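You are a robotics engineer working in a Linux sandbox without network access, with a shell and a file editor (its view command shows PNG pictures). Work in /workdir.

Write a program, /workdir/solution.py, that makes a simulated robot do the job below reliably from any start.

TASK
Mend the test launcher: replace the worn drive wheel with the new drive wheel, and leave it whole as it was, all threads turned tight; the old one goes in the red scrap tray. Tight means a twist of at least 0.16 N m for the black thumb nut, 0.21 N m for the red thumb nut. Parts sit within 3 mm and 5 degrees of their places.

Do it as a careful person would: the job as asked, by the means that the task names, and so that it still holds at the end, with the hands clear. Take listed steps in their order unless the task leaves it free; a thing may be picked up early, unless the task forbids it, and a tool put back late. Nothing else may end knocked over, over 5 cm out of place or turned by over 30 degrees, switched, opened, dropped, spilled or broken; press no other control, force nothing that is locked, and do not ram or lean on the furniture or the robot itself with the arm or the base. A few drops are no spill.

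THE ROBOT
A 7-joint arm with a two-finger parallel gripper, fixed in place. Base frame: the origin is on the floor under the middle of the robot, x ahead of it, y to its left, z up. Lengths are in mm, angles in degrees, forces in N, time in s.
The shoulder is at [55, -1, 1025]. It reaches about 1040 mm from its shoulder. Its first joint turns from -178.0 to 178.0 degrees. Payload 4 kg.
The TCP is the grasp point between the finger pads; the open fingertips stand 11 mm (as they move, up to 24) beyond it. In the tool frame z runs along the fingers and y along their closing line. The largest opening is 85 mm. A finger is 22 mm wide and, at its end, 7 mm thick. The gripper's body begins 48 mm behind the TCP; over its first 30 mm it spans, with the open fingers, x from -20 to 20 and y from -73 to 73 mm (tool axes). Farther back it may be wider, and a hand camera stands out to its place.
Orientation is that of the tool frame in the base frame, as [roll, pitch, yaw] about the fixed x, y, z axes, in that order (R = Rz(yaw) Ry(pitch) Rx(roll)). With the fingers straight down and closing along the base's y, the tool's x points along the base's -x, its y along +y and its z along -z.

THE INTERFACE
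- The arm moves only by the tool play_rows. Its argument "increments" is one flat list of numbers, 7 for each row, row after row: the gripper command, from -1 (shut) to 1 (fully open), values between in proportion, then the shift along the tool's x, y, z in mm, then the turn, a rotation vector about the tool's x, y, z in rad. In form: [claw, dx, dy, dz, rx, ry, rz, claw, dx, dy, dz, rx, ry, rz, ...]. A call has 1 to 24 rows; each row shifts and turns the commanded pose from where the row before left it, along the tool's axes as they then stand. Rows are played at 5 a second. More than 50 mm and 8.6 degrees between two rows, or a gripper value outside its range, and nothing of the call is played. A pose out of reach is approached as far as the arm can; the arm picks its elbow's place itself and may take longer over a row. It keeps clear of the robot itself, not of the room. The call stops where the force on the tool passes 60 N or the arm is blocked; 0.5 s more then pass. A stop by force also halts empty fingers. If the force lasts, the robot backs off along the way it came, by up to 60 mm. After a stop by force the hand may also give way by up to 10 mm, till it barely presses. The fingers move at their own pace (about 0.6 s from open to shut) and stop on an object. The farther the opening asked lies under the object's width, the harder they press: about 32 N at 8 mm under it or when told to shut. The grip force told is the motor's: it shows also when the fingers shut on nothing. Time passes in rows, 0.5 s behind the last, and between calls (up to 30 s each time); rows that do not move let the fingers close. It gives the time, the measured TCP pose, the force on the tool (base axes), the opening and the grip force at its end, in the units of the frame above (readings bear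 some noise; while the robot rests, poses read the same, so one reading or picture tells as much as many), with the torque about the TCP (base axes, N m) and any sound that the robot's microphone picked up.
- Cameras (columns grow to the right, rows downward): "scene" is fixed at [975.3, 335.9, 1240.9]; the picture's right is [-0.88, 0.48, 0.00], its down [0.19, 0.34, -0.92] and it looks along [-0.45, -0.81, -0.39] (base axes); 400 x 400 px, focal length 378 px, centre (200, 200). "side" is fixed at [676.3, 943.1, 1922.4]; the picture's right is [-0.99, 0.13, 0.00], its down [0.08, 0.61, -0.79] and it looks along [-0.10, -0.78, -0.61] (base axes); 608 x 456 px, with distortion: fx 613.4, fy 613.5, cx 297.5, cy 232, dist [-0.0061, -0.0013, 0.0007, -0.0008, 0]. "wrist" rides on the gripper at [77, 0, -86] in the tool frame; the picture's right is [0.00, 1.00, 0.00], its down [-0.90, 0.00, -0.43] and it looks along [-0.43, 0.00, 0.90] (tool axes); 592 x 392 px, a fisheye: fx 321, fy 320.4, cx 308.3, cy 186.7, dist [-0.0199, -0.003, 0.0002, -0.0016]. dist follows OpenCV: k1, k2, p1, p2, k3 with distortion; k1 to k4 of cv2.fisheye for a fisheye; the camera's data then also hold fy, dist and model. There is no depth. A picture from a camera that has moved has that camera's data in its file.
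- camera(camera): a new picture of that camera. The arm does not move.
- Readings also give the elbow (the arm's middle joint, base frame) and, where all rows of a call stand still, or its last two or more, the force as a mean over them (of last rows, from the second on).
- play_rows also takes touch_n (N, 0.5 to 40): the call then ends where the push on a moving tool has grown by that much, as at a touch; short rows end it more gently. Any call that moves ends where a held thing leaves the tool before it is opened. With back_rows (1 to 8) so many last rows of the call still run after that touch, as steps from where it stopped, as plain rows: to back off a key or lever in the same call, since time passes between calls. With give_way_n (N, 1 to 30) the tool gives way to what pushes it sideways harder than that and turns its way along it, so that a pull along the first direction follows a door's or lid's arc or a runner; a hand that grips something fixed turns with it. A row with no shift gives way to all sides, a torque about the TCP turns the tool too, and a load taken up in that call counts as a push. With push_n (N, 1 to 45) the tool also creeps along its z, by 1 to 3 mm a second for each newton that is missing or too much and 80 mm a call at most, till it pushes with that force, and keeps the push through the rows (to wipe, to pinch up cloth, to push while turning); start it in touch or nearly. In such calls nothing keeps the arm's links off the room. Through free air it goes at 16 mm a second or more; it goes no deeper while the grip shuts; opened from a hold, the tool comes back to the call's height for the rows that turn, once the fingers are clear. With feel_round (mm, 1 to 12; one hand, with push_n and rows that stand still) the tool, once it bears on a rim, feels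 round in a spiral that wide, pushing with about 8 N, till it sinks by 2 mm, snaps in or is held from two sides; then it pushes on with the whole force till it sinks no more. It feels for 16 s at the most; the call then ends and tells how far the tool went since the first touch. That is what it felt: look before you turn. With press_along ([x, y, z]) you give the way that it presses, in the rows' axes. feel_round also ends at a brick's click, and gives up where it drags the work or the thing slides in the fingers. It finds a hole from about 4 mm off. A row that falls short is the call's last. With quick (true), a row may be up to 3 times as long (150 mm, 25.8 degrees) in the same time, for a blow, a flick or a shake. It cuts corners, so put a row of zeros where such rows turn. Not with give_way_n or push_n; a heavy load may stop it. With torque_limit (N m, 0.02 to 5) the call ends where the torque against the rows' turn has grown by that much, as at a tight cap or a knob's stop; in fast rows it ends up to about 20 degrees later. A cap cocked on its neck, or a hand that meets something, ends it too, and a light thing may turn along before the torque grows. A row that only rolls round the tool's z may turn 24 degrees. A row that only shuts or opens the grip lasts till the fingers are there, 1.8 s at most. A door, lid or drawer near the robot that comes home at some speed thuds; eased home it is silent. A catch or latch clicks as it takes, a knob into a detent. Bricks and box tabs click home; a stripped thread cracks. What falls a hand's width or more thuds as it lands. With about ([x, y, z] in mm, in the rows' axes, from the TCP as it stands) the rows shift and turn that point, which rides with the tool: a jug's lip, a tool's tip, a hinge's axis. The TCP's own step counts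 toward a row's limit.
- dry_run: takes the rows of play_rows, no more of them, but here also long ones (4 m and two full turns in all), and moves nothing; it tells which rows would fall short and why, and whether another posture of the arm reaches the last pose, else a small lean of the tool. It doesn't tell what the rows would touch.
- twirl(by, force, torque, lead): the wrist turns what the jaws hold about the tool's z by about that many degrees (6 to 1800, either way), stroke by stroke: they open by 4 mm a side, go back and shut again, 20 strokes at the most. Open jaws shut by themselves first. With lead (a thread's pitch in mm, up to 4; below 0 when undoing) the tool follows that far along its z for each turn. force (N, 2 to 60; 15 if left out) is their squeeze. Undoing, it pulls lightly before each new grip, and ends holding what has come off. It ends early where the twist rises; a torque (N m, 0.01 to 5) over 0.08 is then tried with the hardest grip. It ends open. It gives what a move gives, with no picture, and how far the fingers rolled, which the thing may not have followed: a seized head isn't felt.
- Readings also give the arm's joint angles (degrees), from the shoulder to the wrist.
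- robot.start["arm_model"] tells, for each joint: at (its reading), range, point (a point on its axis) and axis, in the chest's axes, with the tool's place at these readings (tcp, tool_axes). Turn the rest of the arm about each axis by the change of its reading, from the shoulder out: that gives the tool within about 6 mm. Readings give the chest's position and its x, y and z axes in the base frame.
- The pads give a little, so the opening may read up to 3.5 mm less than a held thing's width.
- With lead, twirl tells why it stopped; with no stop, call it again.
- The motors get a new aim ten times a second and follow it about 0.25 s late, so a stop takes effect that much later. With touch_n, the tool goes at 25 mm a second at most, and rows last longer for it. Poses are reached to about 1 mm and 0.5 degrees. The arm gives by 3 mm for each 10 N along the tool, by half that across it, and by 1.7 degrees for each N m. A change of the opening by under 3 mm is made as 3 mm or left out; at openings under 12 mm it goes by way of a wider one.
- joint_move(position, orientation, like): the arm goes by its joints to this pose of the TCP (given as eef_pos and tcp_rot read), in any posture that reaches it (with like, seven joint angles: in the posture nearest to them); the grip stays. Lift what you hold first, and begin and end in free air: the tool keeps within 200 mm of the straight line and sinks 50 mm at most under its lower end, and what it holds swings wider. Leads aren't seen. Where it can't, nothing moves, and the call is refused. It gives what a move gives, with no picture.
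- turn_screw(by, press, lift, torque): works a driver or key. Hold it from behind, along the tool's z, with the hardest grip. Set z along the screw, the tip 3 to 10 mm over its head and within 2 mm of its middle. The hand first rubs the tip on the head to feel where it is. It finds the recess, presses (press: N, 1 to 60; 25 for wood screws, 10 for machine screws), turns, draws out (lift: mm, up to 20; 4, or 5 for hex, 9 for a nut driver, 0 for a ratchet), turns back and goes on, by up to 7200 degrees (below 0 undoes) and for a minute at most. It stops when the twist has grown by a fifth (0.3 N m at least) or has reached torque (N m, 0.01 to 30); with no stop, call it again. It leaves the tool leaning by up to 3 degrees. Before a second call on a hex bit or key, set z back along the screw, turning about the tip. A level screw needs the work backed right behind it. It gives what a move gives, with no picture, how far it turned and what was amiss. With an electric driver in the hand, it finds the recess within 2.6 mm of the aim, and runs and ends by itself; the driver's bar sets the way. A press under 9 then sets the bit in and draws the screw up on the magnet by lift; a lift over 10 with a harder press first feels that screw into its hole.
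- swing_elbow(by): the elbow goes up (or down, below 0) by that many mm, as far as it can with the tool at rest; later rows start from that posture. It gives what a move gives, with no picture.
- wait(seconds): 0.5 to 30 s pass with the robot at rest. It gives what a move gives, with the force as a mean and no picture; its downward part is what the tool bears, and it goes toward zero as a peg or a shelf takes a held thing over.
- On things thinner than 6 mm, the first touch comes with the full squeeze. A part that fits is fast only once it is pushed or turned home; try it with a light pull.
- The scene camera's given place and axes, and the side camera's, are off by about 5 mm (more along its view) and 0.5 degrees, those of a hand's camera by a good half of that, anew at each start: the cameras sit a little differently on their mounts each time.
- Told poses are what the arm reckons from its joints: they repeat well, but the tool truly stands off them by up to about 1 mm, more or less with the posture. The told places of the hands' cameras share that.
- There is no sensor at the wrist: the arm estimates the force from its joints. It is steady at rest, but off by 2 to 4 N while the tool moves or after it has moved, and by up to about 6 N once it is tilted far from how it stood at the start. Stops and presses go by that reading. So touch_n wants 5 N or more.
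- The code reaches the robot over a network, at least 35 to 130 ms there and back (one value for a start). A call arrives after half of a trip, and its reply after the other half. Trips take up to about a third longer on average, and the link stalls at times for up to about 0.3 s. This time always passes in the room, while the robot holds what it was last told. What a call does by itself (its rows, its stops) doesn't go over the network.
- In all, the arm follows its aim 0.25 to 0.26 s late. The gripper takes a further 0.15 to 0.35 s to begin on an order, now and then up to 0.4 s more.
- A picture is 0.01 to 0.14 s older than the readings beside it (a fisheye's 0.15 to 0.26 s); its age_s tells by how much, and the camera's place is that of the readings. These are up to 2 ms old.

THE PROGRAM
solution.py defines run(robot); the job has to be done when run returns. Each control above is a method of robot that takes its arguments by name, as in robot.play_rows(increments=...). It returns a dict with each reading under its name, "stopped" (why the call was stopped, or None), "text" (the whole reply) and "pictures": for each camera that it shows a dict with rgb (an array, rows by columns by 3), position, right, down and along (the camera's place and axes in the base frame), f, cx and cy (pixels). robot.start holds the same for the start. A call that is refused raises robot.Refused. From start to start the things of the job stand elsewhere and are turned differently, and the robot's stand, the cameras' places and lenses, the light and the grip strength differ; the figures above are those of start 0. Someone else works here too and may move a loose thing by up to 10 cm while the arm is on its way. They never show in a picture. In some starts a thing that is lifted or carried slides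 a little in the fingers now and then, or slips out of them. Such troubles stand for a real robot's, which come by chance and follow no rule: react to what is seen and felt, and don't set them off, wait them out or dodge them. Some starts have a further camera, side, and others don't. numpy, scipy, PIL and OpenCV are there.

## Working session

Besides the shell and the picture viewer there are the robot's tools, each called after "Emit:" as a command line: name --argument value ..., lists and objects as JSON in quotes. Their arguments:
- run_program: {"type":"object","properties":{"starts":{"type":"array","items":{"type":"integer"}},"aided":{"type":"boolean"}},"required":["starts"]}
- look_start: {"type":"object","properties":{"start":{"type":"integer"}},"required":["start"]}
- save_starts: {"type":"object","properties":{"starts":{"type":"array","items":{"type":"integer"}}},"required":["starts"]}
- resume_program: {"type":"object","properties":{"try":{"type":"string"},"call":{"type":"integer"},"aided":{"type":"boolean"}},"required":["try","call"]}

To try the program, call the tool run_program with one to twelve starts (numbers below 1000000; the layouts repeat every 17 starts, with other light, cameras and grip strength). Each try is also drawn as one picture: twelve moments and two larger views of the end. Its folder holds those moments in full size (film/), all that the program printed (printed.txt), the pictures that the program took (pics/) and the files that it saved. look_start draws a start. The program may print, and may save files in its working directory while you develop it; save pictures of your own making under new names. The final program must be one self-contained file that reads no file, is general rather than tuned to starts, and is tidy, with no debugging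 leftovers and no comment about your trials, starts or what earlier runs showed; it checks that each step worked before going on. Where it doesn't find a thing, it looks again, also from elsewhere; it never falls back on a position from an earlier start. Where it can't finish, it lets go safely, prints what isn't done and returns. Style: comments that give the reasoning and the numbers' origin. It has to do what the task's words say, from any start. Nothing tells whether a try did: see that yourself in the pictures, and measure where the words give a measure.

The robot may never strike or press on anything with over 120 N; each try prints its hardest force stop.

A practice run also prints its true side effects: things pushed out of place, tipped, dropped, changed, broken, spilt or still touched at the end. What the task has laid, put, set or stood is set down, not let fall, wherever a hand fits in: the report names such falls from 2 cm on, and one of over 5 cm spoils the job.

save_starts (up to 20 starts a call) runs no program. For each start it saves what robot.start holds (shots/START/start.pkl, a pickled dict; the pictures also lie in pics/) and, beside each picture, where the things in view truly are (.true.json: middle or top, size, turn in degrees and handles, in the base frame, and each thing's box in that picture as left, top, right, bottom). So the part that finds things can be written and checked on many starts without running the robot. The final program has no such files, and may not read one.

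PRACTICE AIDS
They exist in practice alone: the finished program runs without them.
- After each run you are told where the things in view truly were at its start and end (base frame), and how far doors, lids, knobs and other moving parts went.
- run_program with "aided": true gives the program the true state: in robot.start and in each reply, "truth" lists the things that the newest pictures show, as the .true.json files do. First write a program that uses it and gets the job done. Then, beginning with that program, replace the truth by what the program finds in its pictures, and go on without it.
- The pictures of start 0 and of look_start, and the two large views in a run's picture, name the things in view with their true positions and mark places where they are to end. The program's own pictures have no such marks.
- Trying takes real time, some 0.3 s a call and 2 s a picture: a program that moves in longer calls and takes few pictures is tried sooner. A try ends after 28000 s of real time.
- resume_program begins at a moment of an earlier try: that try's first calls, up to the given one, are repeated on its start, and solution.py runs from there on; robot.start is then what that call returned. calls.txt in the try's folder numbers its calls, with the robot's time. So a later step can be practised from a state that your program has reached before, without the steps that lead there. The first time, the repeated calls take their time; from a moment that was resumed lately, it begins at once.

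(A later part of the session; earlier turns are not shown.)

```bash
cd /workdir && sed -n 1,430p p2.py
```

```text
# -------------------------------------------------------------------- the arm

SHOULDER = np.array([60.0, 0.0, 1025.0])  # on the first joint's axis (arm_model)
UPPER_ARM, FOREARM = 420.8, 314.3         # from joint to joint (arm_model)
CAMERA = np.array([77.0, 0.0, -86.0])     # in the tool frame
WRIST_BACK = 309.5   # from the TCP to the wrist's bending joint (arm_model)
WRIST_REACH = 727.0  # the stretched arm's 735 mm, less a margin
WRIST_BEND = 110.0   # that joint's 117 degrees, less a margin
SWING = 135.0        # the yaw keeps this near to the arm's bearing: clear of the last joint's stops
LOOK_DOWN = 25.0     # the lean at which the hand camera looks straight down
STROKE = 180.0       # in rows of 12 degrees: faster rolls set the elbow swinging
TIPPING = (-40.0, 50.0)  # the leans of a quarter turn; at either the hand stays 15 mm over the table


def tool_axes(yaw, lean=0.0):
    """Fingers down, the camera toward yaw; lean tips the fingers toward the camera's side."""
    return turned(yaw) @ Rotation.from_euler("XY", [180, lean], degrees=True).as_matrix()


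def bearing(point):
    return np.degrees(np.arctan2(point[1] - SHOULDER[1], point[0] - SHOULDER[0]))


def resting(yaw):
    """A place along yaw, as high and as near to the robot as the hand is at rest."""
    return at_level(SHOULDER + 400 * turned(yaw)[:, 0], 1110)


def unwound(yaw, point):
    """The same yaw, within half a turn of the arm's bearing at the point."""
    return bearing(point) + wrap(yaw - bearing(point))


def joints(point, axes):
    """For a pose of the tool: the elbow at its highest, the wrist, and the wrist's bend and roll."""
    wrist = point - WRIST_BACK * axes[:, 2]
    span = np.linalg.norm(wrist - SHOULDER)
    out = (wrist - SHOULDER) / span
    up = (UP - out[2] * out) / np.sqrt(1 - out[2]**2)
    along = np.clip((UPPER_ARM**2 - FOREARM**2 + span**2) / (2 * span), 0, UPPER_ARM)
    elbow = SHOULDER + along * out + np.sqrt(UPPER_ARM**2 - along**2) * up
    x, y, z = (wrist - elbow) @ axes
    return elbow, wrist, *np.degrees(np.arctan2([np.hypot(x, y), y], [z, x]))


def highest(point, axes):
    """The point, or the highest one under it that the TCP reaches; far down if there is none."""
    spare = WRIST_REACH**2 - apart(point - WRIST_BACK * axes[:, 2], SHOULDER)**2
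    level = SHOULDER[2] + np.sqrt(spare) + WRIST_BACK * axes[2, 2] if spare > 0 else 0.0
    point = at_level(point, min(point[2], level))
    while point[2] > 0 and joints(point, axes)[2] > WRIST_BEND:
        point = point - 10 * UP
    return point


def fingertip(opening):
    """How far the tips stand beyond the TCP: 11 mm open, 24 shut, on links of 57.5 mm."""
    return np.sqrt(57.5**2 - (opening / 2 - 5.5)**2) - 33.0


def tipping_hold(before, after):
    """Where a part's middle goes in the jaws for a quarter turn from one lie to the next.

    At both leans the fingers' lowest corner is to stay 2 mm over the table. That fixes
    the place along two lines at right angles.
    """
    hold = np.zeros(3)
    for lean, kind in zip(TIPPING, (before, after)):
        down = -tool_axes(0, lean)[2]
        corner = np.array([11 * np.sign(down[0]), 0, fingertip(kind.girth)])
        hold += (corner @ down + 2 - min(kind.waist, 15)) * down
    return hold


def strokes_for(travel):
    """How many whole strokes it takes to move a nut this far along its thread."""
    return int(max(travel, 0) / PITCH * 360 / STROKE)


def prism(x_from, x_to, section):
    """Points about 6 mm apart on the sides of a prism along the tool's x."""
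    section = np.array(section, float)
    ring = np.vstack([np.linspace(a, b, int(np.linalg.norm(b - a) / 6) + 2)
                      for a, b in zip(section, np.roll(section, 1, axis=0))])
    return np.array([(x, *yz) for x in np.linspace(x_from, x_to, int((x_to - x_from) / 6) + 2) for yz in ring])


def fingers(opening):
    """Pads, knuckles, links and palm in the tool frame, traced in the hand camera's picture."""
    y, z = opening / 2, fingertip(opening)
    half = [prism(-11, 11, [(y, z), (y + 7, z), (y + 13, z - 35), (y, z - 38)]),
            prism(-14, 14, [(y + 2, z - 35), (y + 14, z - 33), (y + 32, z - 47), (y + 32, z - 57), (y + 2, z - 53)]),
            prism(-20, 20, [(y + 1, z - 41), (y + 14, z - 41), (20, -77), (6, -77)]),
            prism(-12, 12, [(y + 19, z - 51), (y + 32, z - 47), (73, -72), (60, -90), (30, -80)])]
    palm = prism(-33, 33, [(-40, -72), (40, -72), (40, -100), (-40, -100)])
    return half + [body * [1, -1, 1] for body in half] + [palm]


def hand(opening):
    """Points on the whole hand: fingers, camera, plug box, the arm's own camera and the wrist."""
    boxes = ((33, 102, 25, -74, -115), (-68, -33, 24, -76, -118), (33, 82, 48, -130, -160), (-44, 44, 44, -100, -360))
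    bodies = [prism(x_from, x_to, [(-y, near), (y, near), (y, far), (-y, far)]) for x_from, x_to, y, near, far in boxes]
    return np.vstack(fingers(opening) + bodies[:-1] + [bodies[-1][::5]])


class Arm:
    """Turns places into rows. Rows count from the commanded pose, so that is kept here."""

    def __init__(self, robot):
        self.robot = robot
        self.reading = robot.start
        self.gap = 85.0  # the opening asked for
        self.resume()

    @property
    def tcp(self):
        return np.array(self.reading["eef_pos"], float)

    @property
    def axes(self):
        return Rotation.from_euler("xyz", self.reading["tcp_rot"], degrees=True).as_matrix()

    @property
    def opening(self):
        return self.reading["opening"]

    def resume(self):
        """After a stop the robot goes on from the measured pose."""
        self.aim, self.aim_axes = self.tcp, self.axes
        self.yaw = unwound(np.degrees(np.arctan2(self.axes[0, 1], -self.axes[1, 1])), self.aim)
        self.lean = np.degrees(np.arcsin(self.axes[2, 0]))

    def row(self, shift=(0, 0, 0), turn=(0, 0, 0)):
        """The next row. The robot takes shifts in tenths of a millimetre, so the aim does too."""
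        shift, turn = np.round(shift, 1), np.round(turn, 4)
        self.aim = self.aim + self.aim_axes @ shift
        self.aim_axes = self.aim_axes @ Rotation.from_rotvec(turn).as_matrix()
        return [self.gap / 42.5 - 1, *shift, *turn]

    def rows_to(self, point, yaw, lean, step=40.0):
        """The rows of a straight move, within the 50 mm and 8.6 degrees that a row may have."""
        count = 1 + int(max(np.linalg.norm(point - self.aim) / step,
                            np.hypot(yaw - self.yaw, lean - self.lean) / 7.5))
        poses = np.linspace([*self.aim, self.yaw, self.lean], [*point, yaw, lean], count + 1)[1:]
        self.yaw, self.lean = yaw, lean
        return [self.row((pose[:3] - self.aim) @ self.aim_axes,
                         Rotation.from_matrix(self.aim_axes.T @ tool_axes(*pose[3:])).as_rotvec())
                for pose in poses]

    def play(self, rows, **options):
        """Play rows; tell why they were stopped, if they were."""
        for first in range(0, len(rows), 24):
            numbers = [float(number) for row in rows[first:first + 24] for number in row]
            self.reading = self.robot.play_rows(increments=numbers, **options)
            if self.reading["stopped"] or "out of reach" in self.reading["text"]:
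                self.resume()
                return self.reading["stopped"] or "the arm fell short"
        return None

    def run(self, rows, **options):
        """Play rows that should meet nothing."""
        stopped = self.play(rows, **options)
        if stopped:
            raise Setback(stopped)

    def go(self, point, step=34.0, **options):
        """A straight move that may be stopped."""
        return self.play(self.rows_to(point, self.yaw, self.lean, step), **options)

    def move(self, point, yaw=None, lean=None, step=34.0, **options):
        """A straight move that should meet nothing."""
        self.run(self.rows_to(point, self.yaw if yaw is None else yaw, self.lean if lean is None else lean, step), **options)

    def centre(self, point):
        """Work off the millimetre by which friction in the joints leaves the tool off its aim."""
        for _ in range(4):
            miss = point - self.tcp
            if apart(point, self.tcp) < 0.3 and abs(miss[2]) < 0.7:
                return
            self.move(self.aim + 0.7 * miss)

    def feel_down(self, level):
        """Go down at 10 mm/s; tell whether something stopped the tool above that level."""
        return self.go(at_level(self.aim, level), step=2.0, touch_n=7) is not None

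    def jaws(self, gap):
        self.gap = gap
        self.play([self.row()])

    def stroke(self, way, let_go=True):
        """Grip a nut and turn it, following its thread (way 1 tightens); open and turn back."""
        roll = np.array([0, 0, way * np.radians(STROKE) / 15])
        leads = np.diff(np.round(np.linspace(0, way * PITCH * STROKE / 360, 16), 1))
        self.gap, self.yaw = 0.0, self.yaw - way * STROKE
        # Well above the noise of the torque reading, and below where the pads slip.
        stopped = self.play([self.row()] + [self.row((0, 0, lead), roll) for lead in leads],
                            **({"torque_limit": 0.45} if way > 0 else {}))
        if stopped or not let_go:
            return stopped
        self.gap, self.yaw = 42.0, self.yaw + way * STROKE
        return self.play([self.row()] + [self.row(turn=-roll) for _ in leads])

    def lift_elbow(self):
        """The elbow drifts aside as the hand turns, toward walls and things; bring it back up."""
        if np.linalg.norm(joints(self.tcp, self.axes)[0] - self.reading["elbow"]) > 130:
            self.reading = self.robot.swing_elbow(by=200)

    def twirl(self, **options):
        self.reading = self.robot.twirl(**options)
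        self.gap = self.opening
        self.resume()
        return self.reading["stopped"] or ""

    def swing_to(self, yaw, lean):
        """By the joints into the plain posture, elbow up and no joint twisted, facing along yaw."""
        self.reading = self.robot.joint_move(
            position=resting(yaw).tolist(), like=[float(yaw), 20, 0, 70, 0, 60, 0],
            orientation=Rotation.from_matrix(tool_axes(yaw, lean)).as_euler("xyz", degrees=True).tolist())
        self.resume()

    def picture(self):
        # A picture is up to 0.26 s old, so the arm first stands still for longer than that.
        self.play([self.row()] * 2)
        return self.robot.camera(camera="wrist")["pictures"]["wrist"]


# ------------------------------------------------------------------ the table

class Table:
    """A plan of the table: where it has been seen bare, and how high the rest may stand."""

    CELL = 4.0
    TALLEST = 280.0  # a little over the leaflets that stand on it

    def __init__(self, middle):
        self.points = plan_grid(middle, 560.0, self.CELL)
        self.bare = np.zeros(self.points.shape[:2], bool)
        self.bounds = None  # round the seen table and the robot; beyond them walls may stand

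    @property
    def level(self):
        return self.points[0, 0, 2]

    def note(self, view, things):
        """Take in what a view from above shows between the known things."""
        steep = apart(self.points, view.origin) < 1.4 * (view.origin[2] - self.level)
        seen = steep & (view.sample(view.less([thing.hull(3.0) for thing in things]).open, self.points) > 0.99)
        self.bare[seen] = view.sample(view.colours["green"], self.points)[seen] > 0.5
        self.bounds = cv2.convexHull(np.float32([SHOULDER, *self.points[self.room(self.bare) > 10]])[:, :2].copy())

    def strain(self, point, axes):
        """0 for an easy pose; 3 near a wall; 1 near a joint's stop, or where two joints line up."""
        elbow, wrist, bend, roll = joints(point, axes)
        # The wrist is 45 mm in radius.
        if self.bounds is not None and cv2.pointPolygonTest(self.bounds, tuple(wrist[:2]), True) < 45:
            return 3
        forward = (elbow - SHOULDER) @ turned(bearing(wrist))[:, 0]
        return int(np.linalg.norm(wrist - SHOULDER) < 280 or forward < 90 or bend < 15 or abs(roll) > 150)

    def room(self, mask):
        """For each cell, the distance to the nearest one outside the mask."""
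        return cv2.distanceTransform(mask.astype(np.uint8), cv2.DIST_L2, 5) * self.CELL

    def covered(self, things, margin):
        return np.any([thing.distance(self.points) < margin for thing in things], axis=0)

    def tops(self, things, margin=0.0):
        """The levels of the known things, each widened by the margin."""
        tops = np.full(self.bare.shape, self.level)
        for thing in things:
            for shape in (thing.kind.face, *thing.kind.marks):
                edge, top = thing.distance(self.points, shape), thing.top[2] + shape.rise
                if thing.kind is TRAY:
                    top = np.where(edge < -TRAY_WALL - margin, self.level + TRAY_FLOOR, top)
                tops = np.where(edge < margin, np.maximum(tops, top), tops)
        return tops

    def heights(self, things, margin, slope, aside=()):
        """Levels to stay above. What is neither bare nor known rises at slope from its edge."""
        unknown = ~self.bare & ~self.covered([*things, *aside], 14.0)
        unknown = cv2.morphologyEx(unknown.astype(np.uint8), cv2.MORPH_OPEN, np.ones((3, 3), np.uint8))
        depth = self.room(unknown) - self.room(unknown == 0) + margin
        return np.maximum(self.tops(things, margin), self.level + np.minimum(slope * depth, self.TALLEST))

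    def at(self, plan, points):
        cells = np.round((points - self.points[0, 0])[..., :2] / self.CELL).astype(int)
        cells = np.clip(cells, 0, len(plan) - 1)
        return plan[cells[..., 1], cells[..., 0]]

    def clearings(self, things):
        """The roomiest places on the table, 35 mm apart or more."""
        room, places = self.room(self.bare & ~self.covered(things, 0.0)), []
        room[apart(self.points, SHOULDER) > 680] = 0
        while len(places) < 60 and room.max() > 35:
            places.append(self.points.reshape(-1, 3)[room.argmax()])
            room[apart(self.points, places[-1]) < 35] = 0
        return places

    def spot(self, part, things):
        """A place for the part: bare all round, near by and well within reach."""
        room = self.room(self.bare & ~self.covered(things, 0.0))
        half = (part.kind.face.length - part.kind.face.width / 2) / 2 * (not part.kind.round)
        spare = np.min([self.at(room, self.points + x * turned(part.yaw)[:, 0])
                        for x in np.linspace(-half, half, 9)], axis=0) - part.kind.face.width / 2
        # With 45 mm to spare the open fingers fit on any side; 15 mm will do on some.
        reach = apart(self.points, SHOULDER)
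        cost = apart(self.points, part.top) + 0.5 * reach + 12 * np.maximum(45 - spare, 0)
        cost[(spare < 15) | (reach < 330) | (reach > 670)] = np.inf
        if np.isinf(cost.min()):
            raise Setback("no bare place on the table")
        return self.points.reshape(-1, 3)[cost.argmin()] + part.kind.height * UP


# -------------------------------------------------------------------- the job

# Places to look from: along and across the launcher, and the camera's turn from facing it.
LOOKOUTS = ((170, -30, 0), (-170, -30, 0), (0, -30, 0),
            (-170, -60, -60), (0, 60, 0), (170, -60, 60), (0, -120, 0))
HOVER = 45.0   # over a grip: the camera sees the whole part, and near enough for 0.3 mm
TIGHT = 0.4    # N m: twice what is asked, for the reading is only good to 0.1
ATTEMPTS = 8


class Job:
    def __init__(self, robot):
        self.robot = robot
        self.arm = Arm(robot)
        self.mount = np.zeros(6)
        self.table = None
        self.middle, self.yaw = None, 0.0  # the launcher's foot; its x runs along yaw
        self.frame = []                    # its fixed bodies
        self.seats = {}                    # where each of its parts belongs
        self.held = None
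        self.hold, self.hold_yaw, self.hold_lean = None, 0.0, 0.0  # how it lies in the jaws
        self.regripped = set()             # parts taken anew because they looked askew
        self.mirages = []                  # places where the jaws did not find what was seen
        self.guard = Part("guard", GUARD)
        self.red_nuts = [Part("red nut", RED_NUT) for _ in range(2)]
        self.black_nuts = [Part("black nut", BLACK_NUT) for _ in range(2)]
        self.wheels = [Part("wheel", WHEEL) for _ in range(2)]
        self.new_wheel = Part("new wheel", WHEEL)
        self.tray = Part("scrap tray", TRAY)

    # ---- what is known

    def on_launcher(self, x, y, height):
        return self.middle + turned(self.yaw) @ [x, y, height]

    def place_launcher(self, middle, yaw):
        """Lay out the whole launcher. Its y is made to point away from the robot."""
        self.middle, ahead = middle, bearing(middle) - 90
        self.yaw = ahead + wrap(yaw - ahead, 180)
        self.seats = {self.guard: self.on_launcher(0, 0, GUARD_TOP)}
        bodies = [(DECK, 0), (TABS, 0)]
        for i, side in enumerate((-1, 1)):
            self.seats[self.red_nuts[i]] = self.on_launcher(side * STUD_X, 0, RED_NUT_TOP)
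            self.seats[self.black_nuts[i]] = self.on_launcher(side * SHAFT_X, 0, BLACK_NUT_TOP)
            self.seats[self.wheels[i]] = self.on_launcher(side * SHAFT_X, 0, WHEEL_TOP)
            bodies += [(POST, side * STUD_X), (SHAFT, side * SHAFT_X)]
        self.frame = [Part("launcher", kind, self.on_launcher(x, 0, kind.height), self.yaw) for kind, x in bodies]
        for part, seat in self.seats.items():
            part.top, part.yaw = seat, self.yaw
        self.table = Table(middle)

    def things(self, but=None):
        """All that stands at a known place."""
        parts = [self.guard, *self.red_nuts, *self.black_nuts, *self.wheels, self.new_wheel, self.tray]
        return self.frame + [p for p in parts if p.top is not None and p not in (but, self.held)]

    def on_pin(self, part):
        seat = self.seats.get(part)
        return seat is not None and apart(part.top, seat) < 3 and part.top[2] > seat[2] - 3

    def perch(self, part):
        """The level of a part's top, were it to stand on the end of its pin."""
        return self.table.level + (STUD_TOP if part.upright in (GUARD, RED_NUT) else SHAFT_TOP) + part.upright.height

    def holding(self):
        """Whether a part is in the jaws. One that has slipped out is marked as lost."""
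        if self.held and self.arm.opening < self.held.kind.girth - 6:
            self.held.top, self.held = None, None
        return self.held is not None

    def check_hold(self):
        if not self.holding():
            raise Setback("the part slipped out")

    def carried(self):
        """The held part, where the hand now has it."""
        return Part(self.held.name, self.held.kind,
                    self.arm.tcp + self.arm.axes @ self.hold, self.arm.yaw + self.hold_yaw)

    # ---- looking

    def look(self, at_held=False):
        """A picture from the hand, less the fingers and, unless it is the subject, what they hold."""
        view = View(self.arm.picture(), self.mount)
        view = view.less([self.arm.tcp + body @ self.arm.axes.T for body in fingers(self.arm.opening)])
        if self.table and not at_held:
            view = view.less([self.carried().hull(3.0)] if self.held else [])
            self.table.note(view, self.things())
        return view

    def look_from(self, x, y, turn):
        """Look down from above all that stands on the table."""
        self.travel(self.on_launcher(x, y, Table.TALLEST + 25), self.yaw + 90 - turn, LOOK_DOWN)
        return self.look()

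    def find_launcher(self):
        """The fixed cameras give its bearing; the hand camera finds it from above."""
        usual = 750.0 + GUARD_TOP  # a bench's usual height is enough for a bearing
        matches = [match for name, picture in self.robot.start["pictures"].items() if name != "wrist"
                   for match in View(picture).launchers([usual])]
        ahead = bearing(max(matches, key=lambda match: match[0])[1] if matches else self.arm.tcp)
        for aside, lean in ((0, 40), (25, 40), (-25, 40), (0, 25), (50, 50)):
            self.arm.swing_to(ahead + aside, lean)
            view = self.look()
            for _, top, yaw in view.launchers(usual + np.arange(-120, 121, 30))[:4]:
                seen = view.fit(CLOSED_GUARD, top, yaw, span=10, depth=20)
                if seen.sure:
                    return self.place_launcher(seen.top - GUARD_TOP * UP, seen.yaw)
        raise Unfinished("the launcher is not to be seen")

    def touch(self, top, doubt):
        """Feel with the shut fingertips for the level of a nut's top."""
        self.arm.jaws(0.0)
        tips = fingertip(0.0)
        self.arm.move(top + (tips + doubt) * UP, lean=0.0)
```

```bash
cd /workdir && sed -n 431,1000p p2.py
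```

```text
        touched = self.arm.feel_down(top[2] + tips - doubt)
        level = self.arm.tcp[2] - tips
        self.arm.move(self.arm.aim + 20 * UP)
        self.arm.jaws(85.0)
        if not touched:
            raise Setback("the fingertips met no nut")
        return level

    def measure_launcher(self):
        """Place the launcher to half a millimetre, and learn how the hand camera truly sits.

        A touch gives the level. Each red nut is then seen from three sides: the camera's
        error turns with the hand while the nut stays, so the two can be told apart.
        """
        overviews = [self.look_from(*lookout) for lookout in LOOKOUTS[:3]]
        seen = overviews[-1].fit(CLOSED_GUARD, self.guard.top, self.yaw, span=12, depth=20)
        if not seen.sure:
            raise Setback("the launcher is not where it seemed")
        self.place_launcher(seen.top - GUARD_TOP * UP, seen.yaw)
        studs = [nut.top for nut in self.red_nuts]
        self.travel(studs[0] + 90 * UP, self.yaw + 90, 0.0)
        level = self.touch(studs[0], 22.0)

        views = list(overviews)
        for stud, turns in zip(studs, ((0, -90, 90), (90, -90, 0))):
            for turn in turns:
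                self.arm.move(at_level(stud, level + HOVER), bearing(stud) + turn, 0.0)
                views.append(self.look())
        sightings = []
        for view, (i, stud) in itertools.product(views, enumerate(studs)):
            if apart(stud, view.origin) < 0.8 * (view.origin[2] - level):
                seen = view.fit(RED_NUT, at_level(stud, level), span=12)
                sightings += [(view, i, view.project(seen.top))] * bool(seen.sure)

        def misses(guess):
            # Weighted by what is to be expected: 0.5 px, and 3 mm and 0.3 degrees for the mount.
            pixels = []
            for view, i, pixel in sightings:
                view.remount(guess[:6])
                pixels += list(view.project(at_level(guess[6 + 2 * i:], level)) - pixel)
            return np.r_[np.array(pixels) / 0.5, guess[:3] / 3, guess[3:6] / 0.005]

        best = least_squares(misses, np.r_[np.zeros(6), studs[0][:2], studs[1][:2]],
                             loss="soft_l1", x_scale=[1] * 3 + [0.003] * 3 + [1] * 4).x
        span = best[8:] - best[6:8]
        if len(sightings) < 7 or abs(np.linalg.norm(span) - 2 * STUD_X) > 2:
            raise Setback("the views of the red nuts disagree")
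        self.mount = best[:6]
        self.place_launcher(at_level(best[6:8] + span / 2, level - RED_NUT_TOP),
                            np.degrees(np.arctan2(span[1], span[0])))
        for view in views:
            view.remount(self.mount)
        for view in overviews:
            self.table.note(view, self.things())
        return overviews

    def credible(self, place):
        return all(apart(place, mirage) > 12 for mirage in self.mirages)

    def sift(self, view, part):
        """The view with one mask for the part's colours, less what known things account for."""
        others = self.things(but=part)
        brass = ["yellow", "orange"] * part.kind.threaded
        known = {colour: [other for other in others if other.kind.colour == colour]
                 for colour in (part.kind.colour, *brass)}
        if part.upright is RED_NUT:
            known["scarlet"] = [other for other in others if other.upright is RED_NUT]  # it shows in the tray
        masks = [view.colours[colour] * view.less([like.hull(3.0) for like in likes]).open
                 for colour, likes in known.items()]
        return view.painted(part.kind.colour, np.max(masks, axis=0))

    def suspects(self, views, part):
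        """Where the part may lie, on the table or on a known thing: places at its foot, best first."""
        table, blot, others = self.table, replace(part.upright, marks=()), self.things(but=part)
        shelves = {table.level + TRAY_FLOOR if other.kind is TRAY else other.top[2]
                   for other in others if blot.round and other.kind.face.size > 50}
        tops, found = table.tops(others, 3.0), []
        for view in views:
            view = self.sift(view, part)
            # A part that fell may show little of its colour, but on the table it is at least not green.
            on_table = view.less([other.hull(2.0) for other in others]).painted(
                blot.colour, (view.colours[blot.colour] + 1 - view.colours["green"]) / 2)
            for level, painted in [(table.level, on_table)] + [(shelf, view) for shelf in shelves]:
                near = at_level(view.origin, level + blot.height)
                for score, top, yaw in painted.search(blot, near, 1.3 * (view.origin[2] - near[2]), 8):
                    borne = np.any(abs(table.at(tops, plan_grid(top, 5, 5)) - level) < 1)
                    # The table round it tells a part from its likeness on a leaflet.
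                    if borne and (level > table.level or painted.table_round(blot, top, yaw) > 0.6):
                        found.append((score * (1 if level == table.level else 0.7), at_level(top, level)))
        places = []
        for _, foot in sorted(found, key=lambda match: -match[0]):
            if self.credible(foot) and all(np.linalg.norm(foot - place) > 25 for place in places):
                places.append(foot)
        DEBUG("suspects", np.round(places[:8]).astype(int).tolist())
        return places

    def inspect(self, part, foot):
        """Look straight down at a place, and see whether the part lies there, and how."""
        part.top = None
        options = [(rise / 2, foot + (part.kind.height + rise) * UP - tool_axes(yaw, LOOK_DOWN) @ CAMERA, yaw, LOOK_DOWN)
                   for yaw in self.yaws(WHEEL, 0) for rise in (160, 200, 240)]
        if np.isinf(self.rate(options, 85.0, part).min()):
            return False
        self.travel(*self.stance(options, 85.0, part))
        view, tops = self.sift(self.look(), part), self.table.tops(self.things(), 2.0)
        sightings = {kind: view.find(kind, foot + kind.height * UP, 25.0) for kind in lies(part.upright)}
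        DEBUG("inspect", view.n, part.name, foot, [s and (np.round(s.top, 1), round(s.yaw), round(float(s.edges), 2), round(float(s.colour), 2)) for s in sightings.values()])
        # Whole circles leave no doubt, and a nut that shows its collar would pass for upright too.
        for kind in sorted(sightings, key=lambda kind: kind.face.arched):
            seen = sightings[kind]
            # Where a known thing stands, it is that thing that has been seen.
            if seen and self.table.at(tops, seen.top) < foot[2] + 6:
                # The guard's ends look alike; it is taken to have turned the shorter way.
                part.yaw = seen.yaw if kind.face.arched else part.yaw + wrap(seen.yaw - part.yaw, 180)
                part.kind, part.top = kind, seen.top
                return True
        return False

    def spot_on_pin(self, views, part):
        """Search along a part's own pin: what slips out over it drops back, or catches on it."""
        kind, seat = part.upright.pinned, self.seats[part]
        tops = seat + np.arange(0.0, self.perch(part) - seat[2] + 1)[:, None] * UP
        axes = np.array([turned(self.yaw)] * len(tops))
        top = tops[np.argmax(np.nansum([view.edges(kind, tops, axes, 1.5) for view in views], axis=(0, 1)))]
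        fits = [view.fit(kind, top, self.yaw, span=3) for view in views]
        # In the hand's shadow a bare hub looks as dark as a black nut, but not in every view.
        found = (any(seen.sure and apart(seen.top, top) < 3 for seen in fits)
                 and all(seen.colour > 0.45 for seen in fits if seen.edges))
        if found:
            part.kind, part.top, part.yaw = part.upright, top, self.yaw
        return found

    def locate(self, part, views=()):
        """Look for a part: in the views at hand, then afresh from above, then from further places."""
        part.top = None
        for lookouts in ((), LOOKOUTS[:3], LOOKOUTS[3:]):
            views = [self.look_from(*lookout) for lookout in lookouts] or views
            if views and part in self.seats and self.credible(self.seats[part]) and self.spot_on_pin(views, part):
                return
            if any(self.inspect(part, foot) for foot in self.suspects(views, part)[:4]):
                return
        self.mirages.clear()
        raise Setback(f"the {part.name} is not to be seen")

    def find_worn_wheel(self):
        """Tell the worn wheel by its brown, dull tyre; give its index."""
        for turn in (0, 40, -40):
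            self.travel(self.on_launcher(0, -40, 200), self.yaw + 90 + turn, 10.0)
            view = self.look()
            wear = [view.tint(WORN_WHEEL, wheel.top) - view.tint(WHEEL, wheel.top) for wheel in self.wheels]
            if max(wear) > 0 and min(wear) < -0.4:
                return int(np.argmax(wear))
        raise Unfinished("neither wheel looks worn beside the other")

    # ---- moving among things

    def plan(self, corners, level):
        """A way along (x, y, yaw, lean) corners that ends at that level, or as high as is needed.

        Gives how badly it suits, its poses, and the level that clears everything at its end.
        """
        arm = self.arm
        body = hand(arm.opening if self.held else 85.0)
        if self.held:
            body = np.vstack([body, (self.carried().hull() - arm.tcp) @ arm.axes])
        heights = self.table.heights(self.things(), 10.0, 2.5, [self.held] if self.held else [])
        poses = [corners[0]]
        for a, b in zip(corners, corners[1:]):  # two to a row
            poses += list(np.linspace(a, b, 3 + 2 * int(max(apart(a, b) / 32, np.hypot(*(b - a)[2:]) / 7)))[1:])
        axes = [tool_axes(*pose[2:]) for pose in poses]
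        clear = np.array([np.max(self.table.at(heights, at_level(pose, 0) + body @ a.T) - body @ a[2]) + 15
                          for pose, a in zip(poses, axes)])
        # The way keeps low, for what slips then has not far to fall: it has ramps, and no dips.
        needs = np.maximum(clear, [arm.aim[2], *clear[1:-1], level])
        steps = np.arange(len(poses))
        ramps = np.max(needs - 11 * np.maximum(abs(steps[:, None] - steps) - 1, 0), axis=1)
        levels = np.minimum(np.maximum.accumulate(ramps), np.maximum.accumulate(ramps[::-1])[::-1])
        places = np.array([highest(at_level(pose, z), a) for pose, z, a in zip(poses, levels, axes)])
        # Far out the arm cannot keep the level; most of the 15 mm to spare may go for that.
        short = clear - places[:, 2]
        trouble = np.inf if short.max() > max(short[0], 12) else sum(map(self.table.strain, places, axes))
        return trouble, [(place, *pose[2:]) for place, pose in zip(places, poses)][::2], clear[-1]

    def travel(self, point, yaw, lean):
        """Up, across and down to the point, or to as near above it as is clear."""
        arm = self.arm
        ends = [np.r_[arm.aim[:2], arm.yaw, arm.lean], np.r_[point[:2], unwound(yaw, point), lean]]
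        # Where the straight way is awkward, the hand turns while it is upright and nearer to the robot.
        inner = [np.r_[(SHOULDER[:2] + (end[:2] - SHOULDER[:2]) * min(520 / apart(end, SHOULDER), 1)), end[2], 0]
                 for end in ends]
        trouble, poses, clear = self.plan(ends, point[2])
        if trouble:
            trouble, poses, clear = min((trouble, poses, clear), self.plan([ends[0], *inner, ends[1]], point[2]),
                                        key=lambda way: way[0])
        DEBUG("way", trouble, len(poses))
        if np.isinf(trouble):
            raise Setback("the arm cannot reach over what is in the way")
        if poses[0][0][2] > arm.aim[2] + 1:
            arm.move(poses[0][0])
        if not self.held:
            arm.gap = 85.0  # wide open, the fingers hide least from the camera
        arm.lift_elbow()
        arm.run([row for pose in poses[1:] for row in arm.rows_to(*pose)])
        arm.lift_elbow()
        if arm.aim[2] > max(clear, point[2]) + 1:
            arm.move(at_level(point, max(clear, point[2])))

    def untwist(self):
        """Should the shoulder or the wrist have flipped over, undo that by the joints, high up."""
        arm, safe = self.arm, self.table.level + Table.TALLEST
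        _, shoulder, upper_roll, _, lower_roll, wrist, _ = arm.reading["joint angles"]
        if shoulder < -25 or wrist < 0 or abs(upper_roll) > 100 or abs(lower_roll) > 135:
            arm.go(highest(at_level(arm.aim, safe + 50), arm.axes))
            if arm.tcp[2] < safe:
                with contextlib.suppress(Setback):
                    self.travel(resting(bearing(arm.aim)), arm.yaw, arm.lean)
            if arm.tcp[2] > safe:
                arm.swing_to(bearing(arm.aim), LOOK_DOWN)

    def rate(self, options, opening, part):
        """To each (cost, TCP, yaw, lean) add what it lacks in room and reach; inf if it cannot be."""
        # Each grade asks for more room, and takes unknown things to be steeper: from
        # a leaning leaflet (68 degrees) to a wall.
        grades = [self.table.heights(self.things(but=part), margin, slope, [part] * (part.top is not None))
                  for margin, slope in ((2, 2.5), (6, 4), (10, 8), (14, 30))]
        body, costs = hand(opening), np.full(len(options), np.inf)
        for i, (cost, tcp, yaw, lean) in enumerate(options):
            axes, yaw = tool_axes(yaw, lean), unwound(yaw, tcp)
            if abs(yaw - bearing(tcp)) > SWING or self.table.strain(tcp, axes):
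                continue
            headroom = highest(tcp + 170 * UP, axes)[2] - tcp[2]
            if headroom > HOVER + 10:
                points = tcp + body @ axes.T
                grade = sum(np.all(points[:, 2] > self.table.at(heights, points) - 1) for heights in grades)
                costs[i] = (cost + (np.inf, 60, 25, 8, 0)[grade] + abs(yaw - self.arm.yaw) / 40
                            + max(self.table.level + 190 - tcp[2] - headroom, 0) / 6)
        return costs

    def stance(self, options, opening, part):
        """The TCP, yaw and lean of the best option."""
        costs = self.rate(options, opening, part)
        if np.isinf(costs.min(initial=np.inf)):
            raise Setback(f"no room for the hand at the {part.name}")
        _, tcp, yaw, lean = options[costs.argmin()]
        return tcp, unwound(yaw, tcp), lean

    def yaws(self, kind, yaw):
        """The hand's yaws for a part that lies at yaw."""
        return self.yaw + np.arange(0, 360, 15) if kind.round else (yaw, yaw + 180)

    @staticmethod
    def grip_point(part, yaw, lean):
        """Where the TCP goes so that the pads' ends take the part's sides."""
        kind = part.kind
        pad = (kind.bite + kind.crown) / 2  # from the tips to the middle of the patch that grips
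        corner = 11 * abs(np.sin(np.radians(lean)))  # a leaning finger's corner dips by this
        patch = part.top + (pad - kind.bite + corner) * UP
        return patch - (fingertip(kind.girth) - pad) * tool_axes(yaw, lean)[:, 2]
< truncated lines 259-262 >
...-15, -25), (0, 7, -7))
        # Beside a wall the pads may have to take it off their middle.
        return [(abs(lean) + 6 * abs(aside), self.grip_point(part, yaw, lean) + aside * turned(yaw)[:, 0], yaw, lean)
                for yaw, lean, aside in ways]

    def drag(self, part):
        """Press on a part with the shut fingertips, and draw it away from what hems it in."""
        arm, table = self.arm, self.table
        goal = part.top - part.kind.height * UP
        room = table.room(abs(table.heights(self.things(but=part), 2.0, 2.5, [part]) - goal[2]) < 6)
        for _ in range(8):
            near = plan_grid(goal, table.CELL, table.CELL).reshape(-1, 3)
            goal = near[table.at(room, near).argmax()]
        way, crown = at_level(goal - part.top, 0), part.top + part.kind.crown * UP
        options = [(abs(lean), crown - tool_axes(yaw, lean) @ [-11 * np.sign(lean), 0, fingertip(0)], yaw, lean)
                   for yaw in self.yaws(WHEEL, 0) for lean in (0, 15, -15, 30)]
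        costs = self.rate([(cost, tcp + way, yaw, lean) for cost, tcp, yaw, lean in options], 0.0, part)
        tcp, yaw, lean = self.stance([(cost, *option[1:]) for cost, option in zip(costs, options)], 0.0, part)
        DEBUG("drag", part.top, way, lean)
        self.travel(tcp + HOVER * UP, yaw, lean)
        arm.jaws(0.0)
        arm.move(tcp + 12 * UP, step=8.0, touch_n=10)
        if arm.feel_down(tcp[2] - 6):
            arm.play(arm.rows_to(arm.aim + way, arm.yaw, arm.lean, 3.0), push_n=7, press_along=(-arm.axes[2]).tolist())
            arm.resume()
        arm.move(arm.aim + HOVER * UP)
        self.inspect(part, goal)

    def right(self, part, tries):
        """Bring a part that fell a quarter turn nearer to upright, or else to where that can be done.

        It is taken with the hand leaning one way and set down with the hand leaning the other.
        A nut that shows its collar comes onto its edge, collar to the wrist, and from there upright.
        """
        arm, order = self.arm, lies(part.upright)
        order = order[order.index(part.kind):]

        def tip_grip(foot, yaw):
            return 0, foot + order[0].waist * UP - tool_axes(yaw, TIPPING[0]) @ tipping_hold(*order[:2]), yaw, TIPPING[0]

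        foot = part.top - part.kind.height * UP
        yaws = [part.yaw] if part.kind.face.arched and part.kind.threaded else self.yaws(part.kind, part.yaw)
        options = [tip_grip(foot, yaw) for yaw in yaws] + [(25 + 40 * tries + cost, *rest) for cost, *rest in self.grips(part)]
        tcp, yaw, lean = self.stance(options, part.kind.gape, part)
        self.travel(tcp + HOVER * UP, yaw, lean)
        self.lower(tcp, yaw, part.kind.gape)
        self.grip(part)
        middle = arm.axes.T @ (foot + part.kind.waist * UP - arm.tcp) * [1, 0, 1]
        self.lift(8.0)

        back = self.hold_yaw * (not part.kind.round)
        tipped = lean == TIPPING[0]
        DEBUG("right", part.name, len(order), "tipped", tipped, "middle", middle, "opening", arm.opening)
        if tipped:
            order, lean, back = order[1:], TIPPING[1], 0
        places = list(itertools.product(self.table.clearings(self.things()), self.yaws(WHEEL, 0)))
        # Where it is set down there must be room for the next grip as well.
        ahead = self.rate([tip_grip(*place) for place in places], part.kind.gape, part) if order[1:] else [0] * len(places)
        options = [(cost + apart(place, foot) / 40, place + order[0].waist * UP - tool_axes(yaw - back, lean) @ middle, yaw - back, lean)
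                   for cost, (place, yaw) in zip(np.minimum(ahead, 25 if tipped else np.inf), places)]
        tcp, yaw, lean = self.stance(options, part.kind.girth + 12, part)
        self.travel(tcp + HOVER * UP, yaw, lean)
        self.set_down(tcp)
        part.kind = order[0]
        foot = at_level(arm.tcp + arm.axes @ middle, self.table.level)
        part.top = foot + part.kind.height * UP
        self.travel(arm.aim + HOVER * UP, yaw, lean)
        self.inspect(part, foot)

    def seize(self, part):
        """Get a part into the jaws, upright, having seen it there a moment before."""
        for tries in range(10):
            if part.top is None:
                self.locate(part)
            if part.kind.threaded and self.on_pin(part):
                return self.unscrew(part)
            if not self.on_pin(part) and np.isinf(self.rate(self.grips(part), part.kind.gape, part).min()):
                self.drag(part)
                continue
            if part.kind != part.upright:
                self.right(part, tries // 3)
                continue
            tcp, yaw, lean = self.stance(self.grips(part), part.kind.gape, part)
            self.travel(tcp + HOVER * UP, yaw, lean)
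            seen = self.look().fit(part.kind.pinned if self.on_pin(part) else part.kind, part.top, part.yaw, span=8)
            if not seen.sure:
                part.top = None
                continue
            shift, turn = seen.top - part.top, seen.yaw - part.yaw
            part.top, part.yaw = seen.top, seen.yaw
            if np.linalg.norm(shift) < 5:
                self.lower(tcp + shift, yaw + turn, part.kind.gape)
                return self.grip(part)
        raise Setback(f"the {part.name} is not where it was seen")

    def lower(self, tcp, yaw, gape):
        """Lower the open fingers, feeling for what the pictures may have missed."""
        arm = self.arm
        arm.jaws(gape)
        arm.move(tcp + 26 * UP, yaw)
        arm.centre(tcp + 26 * UP)
        arm.move(arm.aim - 26 * UP, step=4.0, touch_n=10)
        arm.centre(tcp)

    def pinch(self, part):
        """Shut the jaws, and tell by their opening that the part is between them."""
        arm = self.arm
        arm.jaws(0.0)
        # The pads give, so the opening reads up to 3.5 mm under the part's width.
        if not -4.5 < arm.opening - part.kind.girth < 2.5:
            self.mirages.append(part.top)
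            part.top = None
            raise Setback(f"the jaws did not shut on the {part.name}")
        self.mirages.clear()

    def grip(self, part):
        """Take hold of a part, and note how it lies in the jaws."""
        arm = self.arm
        self.pinch(part)
        self.held = part
        self.hold = arm.axes.T @ (part.top - arm.tcp) * [1, 0, 1]  # the jaws centre it across
        self.hold_yaw, self.hold_lean = 180 * round((part.yaw - arm.yaw) / 180), arm.lean

    def release(self):
        part, lying = self.held, self.carried()
        part.top, part.yaw, self.held = lying.top, lying.yaw, None
        self.arm.jaws(part.kind.girth + 12)

    def surround(self, nut, yaw):
        """Bring the fingers straight down round a nut on its pin, and shut them on it."""
        tcp = self.grip_point(nut, yaw, 0)
        self.travel(tcp + HOVER * UP, yaw, 0.0)
        self.lower(tcp, yaw, nut.kind.gape)
        self.pinch(nut)

    def unscrew(self, nut):
        """Undo a nut until a light pull brings it up."""
        arm, loose = self.arm, self.seats[nut] + THREAD * UP
        first = bearing(loose) - STROKE / 2
        self.surround(nut, first)
        for strokes in (strokes_for(loose[2] - nut.top[2]) + 2, 2, 2, 3, 3):
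            for count in range(strokes):
                stopped = arm.stroke(-1, let_go=count < strokes - 1)
                if stopped:
                    raise Setback(stopped)
            nut.top = at_level(loose, max(nut.top[2], loose[2]))
            self.grip(nut)
            rest = arm.aim
            if not arm.go(rest + 9 * UP, step=1.5, touch_n=10):
                return
            self.check_hold()
            self.held = None
            arm.move(rest)
            arm.jaws(42.0)
            arm.move(rest, first)
        raise Unfinished(f"the {nut.name} does not come off")

    def take(self, part):
        """Pick a part up, from wherever it is."""
        self.seize(part)
        self.lift(self.perch(part) + 6 - self.carried().top[2] if self.on_pin(part) else 8.0)

    def lift(self, rise):
        """Begin to lift slowly, so that a snag stops the arm and nothing is wrenched."""
        arm, rest = self.arm, self.arm.aim
        snag = arm.go(rest + max(rise, 1) * UP, step=4.0, touch_n=30)
        self.check_hold()
        if snag:
            arm.go(rest, step=4.0, touch_n=40)
            self.release()
            raise Setback(snag)

    def carry_over(self, tops, yaw, leans=(0,)):
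        """Carry the held part over one of these places; give the TCP that sets it down there."""
        part = self.held
        yaws = self.yaws(part.kind, yaw - self.hold_yaw)
        options = []
        for (rank, top), turn, tilt in itertools.product(enumerate(tops), yaws, leans):
            lean = self.hold_lean + tilt
            dip = part.kind.face.length / 2 * np.sin(np.radians(abs(tilt)))
            cost = 3 * rank + 3 * abs(tilt) + 200 * (not part.kind.round and turn != yaws[0])
            options.append((cost, top + dip * UP - tool_axes(turn, lean) @ self.hold, turn, lean))
        tcp, turn, lean = self.stance(options, part.kind.girth + 12, part)
        self.travel(tcp + HOVER * UP, turn, lean)
        self.check_hold()
        return tcp

    def set_down(self, tcp):
        """Lower the held part until what is under it bears it; then let go."""
        arm = self.arm
        arm.move(tcp + 32 * UP)
        touched = arm.go(tcp + 10 * UP, step=5.0, touch_n=8) or arm.feel_down(tcp[2] - 12)
        self.check_hold()
        if not touched or arm.tcp[2] > tcp[2] + 12:
            raise Setback("something else is where the part was to stand")
        self.release()

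    def park(self, part):
        """Set the held part down on a bare piece of the table."""
        for _ in range(3):
            things = self.things()
            if part.kind.round and self.on_pin(self.guard):
                # The long guard is the hardest to find room for, so its place is kept free.
                things.append(Part("guard", GUARD, self.table.spot(self.guard, things), self.guard.yaw))
            lying = self.carried()
            top = self.table.spot(lying, things)
            tcp = self.carry_over([top], lying.yaw)
            self.look()
            lying.top = top
            if self.table.bare[lying.distance(self.table.points) < 8].mean() > 0.97:
                self.set_down(tcp)
                part.top = at_level(part.top, top[2])
                return
        raise Setback("the table is not bare where it was")

    # ---- the steps

    def remove(self, part):
        self.take(part)
        self.park(part)

    def lay_in_tray(self):
        """Set the held wheel down in the tray, which is looked at once more on the way."""
        tray, height = self.tray, self.table.level + TRAY_FLOOR + self.held.kind.height
        for _ in range(3):
            if tray.top is None:
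                self.locate(tray)
            places = [at_level(tray.top, height) + x * turned(tray.yaw)[:, 0] for x in (0, 15, -15)]
            tcp = self.carry_over(places, 0, (0, 7, 14, 21))
            seen = self.look().fit(TRAY, tray.top, tray.yaw, span=8)
            if seen.sure and apart(seen.top, tray.top) < 6:
                return self.set_down(tcp)
            tray.top, tray.yaw = (seen.top, seen.yaw) if seen.sure else (None, 0.0)
        raise Setback("the tray is not where it was seen")

    def in_tray(self, wheel):
        low = wheel.top[2] < self.table.level + TRAY_FLOOR + wheel.kind.height + 8
        return low and self.tray.top is not None and self.tray.distance(wheel.top) < -wheel.kind.girth / 2

    def scrap(self, wheel):
        """Bring the worn wheel into the tray, and see that it lies there."""
        if wheel.top is None:
            self.locate(wheel)
        if not self.in_tray(wheel):
            self.take(wheel)
            self.lay_in_tray()
            self.travel(self.arm.aim + 60 * UP, self.arm.yaw, self.arm.lean)
            seen = self.look().fit(wheel.kind, wheel.top, span=10, depth=6)
            wheel.top = seen.top if seen.sure else None
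            if not (seen.sure and self.in_tray(wheel)):
                raise Setback("the worn wheel is not seen in the tray")

    def check_lie(self):
        """See that the held part has not slid in the fingers; after one new grip, touch decides."""
        part, expected = self.held, self.carried()
        seen = self.look(at_held=True).fit(part.kind.pinned, expected.top, expected.yaw, span=6)
        if (seen.edges < 0.25 or apart(seen.top, expected.top) > 3) and part not in self.regripped:
            self.regripped.add(part)
            raise Setback(f"the {part.name} has shifted in the fingers")

    def put_on(self, part):
        """Put a part over its pin, down to its seat or, if it is a nut, to its thread."""
        arm = self.arm
        rest = self.seats[part] + THREAD * UP * part.kind.threaded
        self.take(part)
        self.carry_over([rest], self.yaw)
        self.check_lie()
        tcp = rest - arm.aim_axes @ self.hold
        over = tcp + (self.perch(part) + 6 - rest[2]) * UP
        arm.move(over)
        arm.centre(over)
        for feel in (True, True, False):
            arm.feel_down(tcp[2] - 8)
            self.check_hold()
            above = self.carried().top[2] - rest[2]
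            DEBUG("above", above)
            # Caught on the pin it stands 4 mm too high or more. Pressed, it may slide up in the pads.
            if -6 < above < 2.3:
                self.release()
                arm.resume()
                part.top, part.yaw = rest, self.yaw
                return
            if feel and above > 0:
                arm.play([arm.row()] * 5, push_n=8, feel_round=5, press_along=(-arm.axes[2]).tolist())
                arm.resume()
                arm.move(arm.aim + 1.5 * UP)
        arm.go(at_level(arm.aim, over[2]), step=4.0, touch_n=25)
        arm.resume()
        raise Setback(f"the {part.name} stops {above:.0f} mm off its place")

    def tighten(self, nut):
        """Run a nut down its thread; tell whether it came tight."""
        arm, seat = self.arm, self.seats[nut]
        # Plain strokes are thrice as fast as twirl; they stop a turn short of the seat.
        strokes = strokes_for(nut.top[2] - seat[2]) - 1
        self.surround(nut, bearing(seat) + STROKE / 2 * (strokes > 0))
        for _ in range(strokes):
            if arm.stroke(1):
                break
        arm.jaws(42.0)
        arm.move(at_level(seat, arm.aim[2]), bearing(seat), 0.0)
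        met = False
        for _ in range(8):
            again = met
            met = "rose" in arm.twirl(by=90 if again else 720, force=30, torque=TIGHT, lead=PITCH)
            DEBUG("twirl", arm.reading["stopped"], arm.reading.get("fingers rolled"), arm.reading.get("strokes"))
            # Tight is when a further go meets the torque within the wind-up of wrist and pads.
            if again and met and abs(arm.reading["fingers rolled"]) < 30:
                return True
```

```bash
cd /workdir && cat dev.py; cat sh.sh; cat mk.sh; grep -n "fell short" runs/028_start117/log.txt | cut -c1-300
```

```text
# ---- development wrapper
import sys as _sys, pickle as _pickle, traceback as _tb
_LOG = open('log.txt', 'w')
def DEBUG(*a):
    print('   ##', *[np.round(x, 2) if isinstance(x, (float, np.ndarray)) else x for x in a], file=_LOG, flush=True)
_run = run
class _Spy:
    def __init__(s, robot):
        s.r = robot; s.start = robot.start; s.Refused = robot.Refused; s.n = 0
    def __getattr__(s, name):
        f = getattr(s.r, name)
        def g(**kw):
            s.n += 1
            st = [x.name for x in _tb.extract_stack()[:-1] if x.name not in ('run', '<module>', 'play', 'steps', 'persist', '<listcomp>', '_look2', 'go', 'move', 'picture') and x.filename == __file__]
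            r = f(**kw)
            k = {a: b for a, b in kw.items() if a not in ('increments', 'press_along', 'like', 'orientation')}
            if name == 'camera':
                print(s.n, 'camera', '>'.join(st), file=_LOG, flush=True)
                if r.get('truth'):
                    _pickle.dump(r['truth'], open('truth_%03d.pkl' % s.n, 'wb'))
                    if st[-2] == 'inspect':
                        for t in r['truth']:
                            if 'centre' in t and apart(t['centre'], r['pictures']['wrist']['position']) < 45 and 'leaflet' not in t['name']: DEBUG('true', t['name'], t['centre'], 'yaw', t.get('yaw'), 'tilt', t.get('tilt'))
            else:
                print(s.n, 't%.0f' % r['time_s'], '>'.join(st), len(kw.get('increments', [])) // 7 or name, k or '', 'p', r['eef_pos'], 'r', [round(x) for x in r['tcp_rot']], 'F', [round(x) for x in r['force']], 'T', r['wrist_torque'][2], 'el', [round(x) for x in r['elbow']], 'j', [round(x) for x in r['joint angles']], 'op', r['opening'], (r['stopped'] or '')[:110], ' '.join(l for l in r['text'].splitlines() if any(w in l for w in ('sound', 'heard', 'crack', 'thud', 'click'))), file=_LOG, flush=True)
            return r
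        return g
_look, _fit = Job.look, View.fit
def _look2(self, *a, **k):
    v = _look(self, *a, **k); v.n = self.robot.n
    _pickle.dump({'mount': self.mount, 'open': np.packbits(v.open > 0.5), 'tcp': self.arm.tcp, 'axes': self.arm.axes, 'opening': self.arm.opening,
                  'middle': self.middle, 'yaw': self.yaw, 'bare': self.table and np.packbits(self.table.bare),
                  'things': [(p.name, p.top, p.yaw) for p in self.things()]}, open('look_%03d.pkl' % v.n, 'wb'))
    return v
def _fit2(self, kind, top, yaw=0.0, span=6.0, depth=0.0):
    s = _fit(self, kind, top, yaw, span, depth)
    who = _tb.extract_stack()[-2].name
    if who not in ('<genexpr>', '<listcomp>', 'measure_launcher', 'find'):
        DEBUG('fit', getattr(self, 'n', 0), who, kind.colour, kind.face.length, 'from', top, 'd', s.top - top, 'dyaw', float(s.yaw - yaw), 'e', float(s.edges), 'c', float(s.colour))
    return s
Job.look, View.fit = _look2, _fit2
def run(robot):
    import builtins
    def both(*a, **k):
        builtins.print(*a, **k)
        if 'file' not in k: builtins.print('>>>', *a, file=_LOG, flush=True)
    globals()['print'] = both
    np.set_printoptions(suppress=True, linewidth=200)
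    _run(_Spy(robot))
#!/bin/bash
# sh.sh run from to : short log lines
awk -v a=$2 -v b=$3 '/^[0-9]+ /{n=$1} n>=a && n<=b' runs/$1/log.txt | sed -E 's/_run>//; s/ F \[[^]]*\] T [-0-9.]+//; s/; the commanded pose.*//; s/\(the readings are.*//; s/np.float64//g; s/array//g; s/, /,/g; s/take>seize>//' | cut -c1-${4:-210}
#!/bin/sh
cat p1.py p2.py dev.py > solution.py; python3 -c "import ast;ast.parse(open('solution.py').read())"
394:>>> Trying again: the arm fell short.
401:>>> Trying again: the arm fell short.
408:>>> Trying again: the arm fell short.
415:>>> Trying again: the arm fell short.
```

```bash
cd /workdir && sed -n 686,695p p2.py; echo ......; sed -n 1000,1200p p2.py
```

```text
        corner = 11 * abs(np.sin(np.radians(lean)))  # a leaning finger's corner dips by this
        patch = part.top + (pad - kind.bite + corner) * UP
        return patch - (fingertip(kind.girth) - pad) * tool_axes(yaw, lean)[:, 2]

    def grips(self, part):
        """The plain ways to take a part, as (cost, TCP, yaw, lean)."""
        ways = itertools.product(self.yaws(part.kind, part.yaw), (0, 8, 15, 22, 30, -8, -15, -25), (0, 7, -7))
        # Beside a wall the pads may have to take it off their middle.
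        return [(abs(lean) + 6 * abs(aside), self.grip_point(part, yaw, lean) + aside * turned(yaw)[:, 0], yaw, lean)
                for yaw, lean, aside in ways]
......
                return True
        return False

    def fasten(self, nut):
        """Put a nut on, turn it tight, and feel that it sits as low as it should."""
        seat = self.seats[nut]
        if nut.top is None:
            self.locate(nut)
        if not self.on_pin(nut):
            self.put_on(nut)
        tight = self.tighten(nut)
        self.arm.move(self.arm.aim + 25 * UP, lean=0.0)
        above = self.touch(seat, 12.0) - seat[2]
        DEBUG("nut above", above)
        if not tight or abs(above) > 1.5:
            nut.top = seat + max(above, 0) * UP
            self.take(nut)
            raise Setback(f"the {nut.name} did not come tight on its seat")
        nut.top = seat

    def persist(self, step, *parts):
        """Do a step; after a setback put down what is held and begin the step afresh."""
        for _ in range(ATTEMPTS):
            try:
                if not self.holding() and self.arm.gap == 0:
                    self.arm.jaws(min(self.arm.opening + 20, 85.0))  # they may have shut on a pin
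                self.untwist()
                if self.holding():
                    self.park(self.held)
                return step(*parts)
            except Setback as setback:
                print(f"Trying again: {setback}.")
        raise Unfinished("it kept going wrong")

    def steps(self):
        """Do the job, naming each step before it begins."""
        yield "find the launcher, the new wheel and the tray"
        self.find_launcher()
        overviews = self.persist(self.measure_launcher)
        for part in (self.new_wheel, self.tray):
            self.persist(self.locate, part, overviews)
        yield "take off the red nuts and the guard"
        for part in (*self.red_nuts, self.guard):
            self.persist(self.remove, part)
        yield "take the worn wheel off and put it in the tray"
        side = self.persist(self.find_worn_wheel)
        worn, nut = self.wheels[side], self.black_nuts[side]
        worn.name, worn.kind, worn.upright = "worn wheel", WORN_WHEEL, WORN_WHEEL
        self.persist(self.remove, nut)
        self.persist(self.scrap, worn)
        yield "fit the new wheel and tighten the black nuts"
        self.seats[self.new_wheel] = self.seats.pop(worn)
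        self.persist(self.put_on, self.new_wheel)
        for nut in (nut, self.black_nuts[1 - side]):
            self.persist(self.fasten, nut)
        yield "fit the guard and tighten the red nuts"
        self.persist(self.put_on, self.guard)
        for nut in self.red_nuts:
            self.persist(self.fasten, nut)

    def withdraw(self):
        """Leave nothing in the hand, and the hand clear of everything."""
        arm = self.arm
        if self.holding():
            try:
                self.park(self.held)
            except Unfinished:
                if self.holding():
                    arm.feel_down(self.table.level)
                    self.release()
        if self.table:
            arm.jaws(max(arm.gap, min(arm.opening + 12, 85.0)))
            arm.go(highest(at_level(arm.aim, self.table.level + Table.TALLEST + 40), arm.axes))


def run(robot):
    job, step = Job(robot), None
    try:
        for step in job.steps():
            print(f"Step: {step}.")
        print("Done: the new wheel is in, the launcher is whole and tight, the worn wheel is in the tray.")
    except (Unfinished, robot.Refused) as trouble:
        print(f"Not done: {step}, and all that follows it ({trouble}).")
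    job.withdraw()
```

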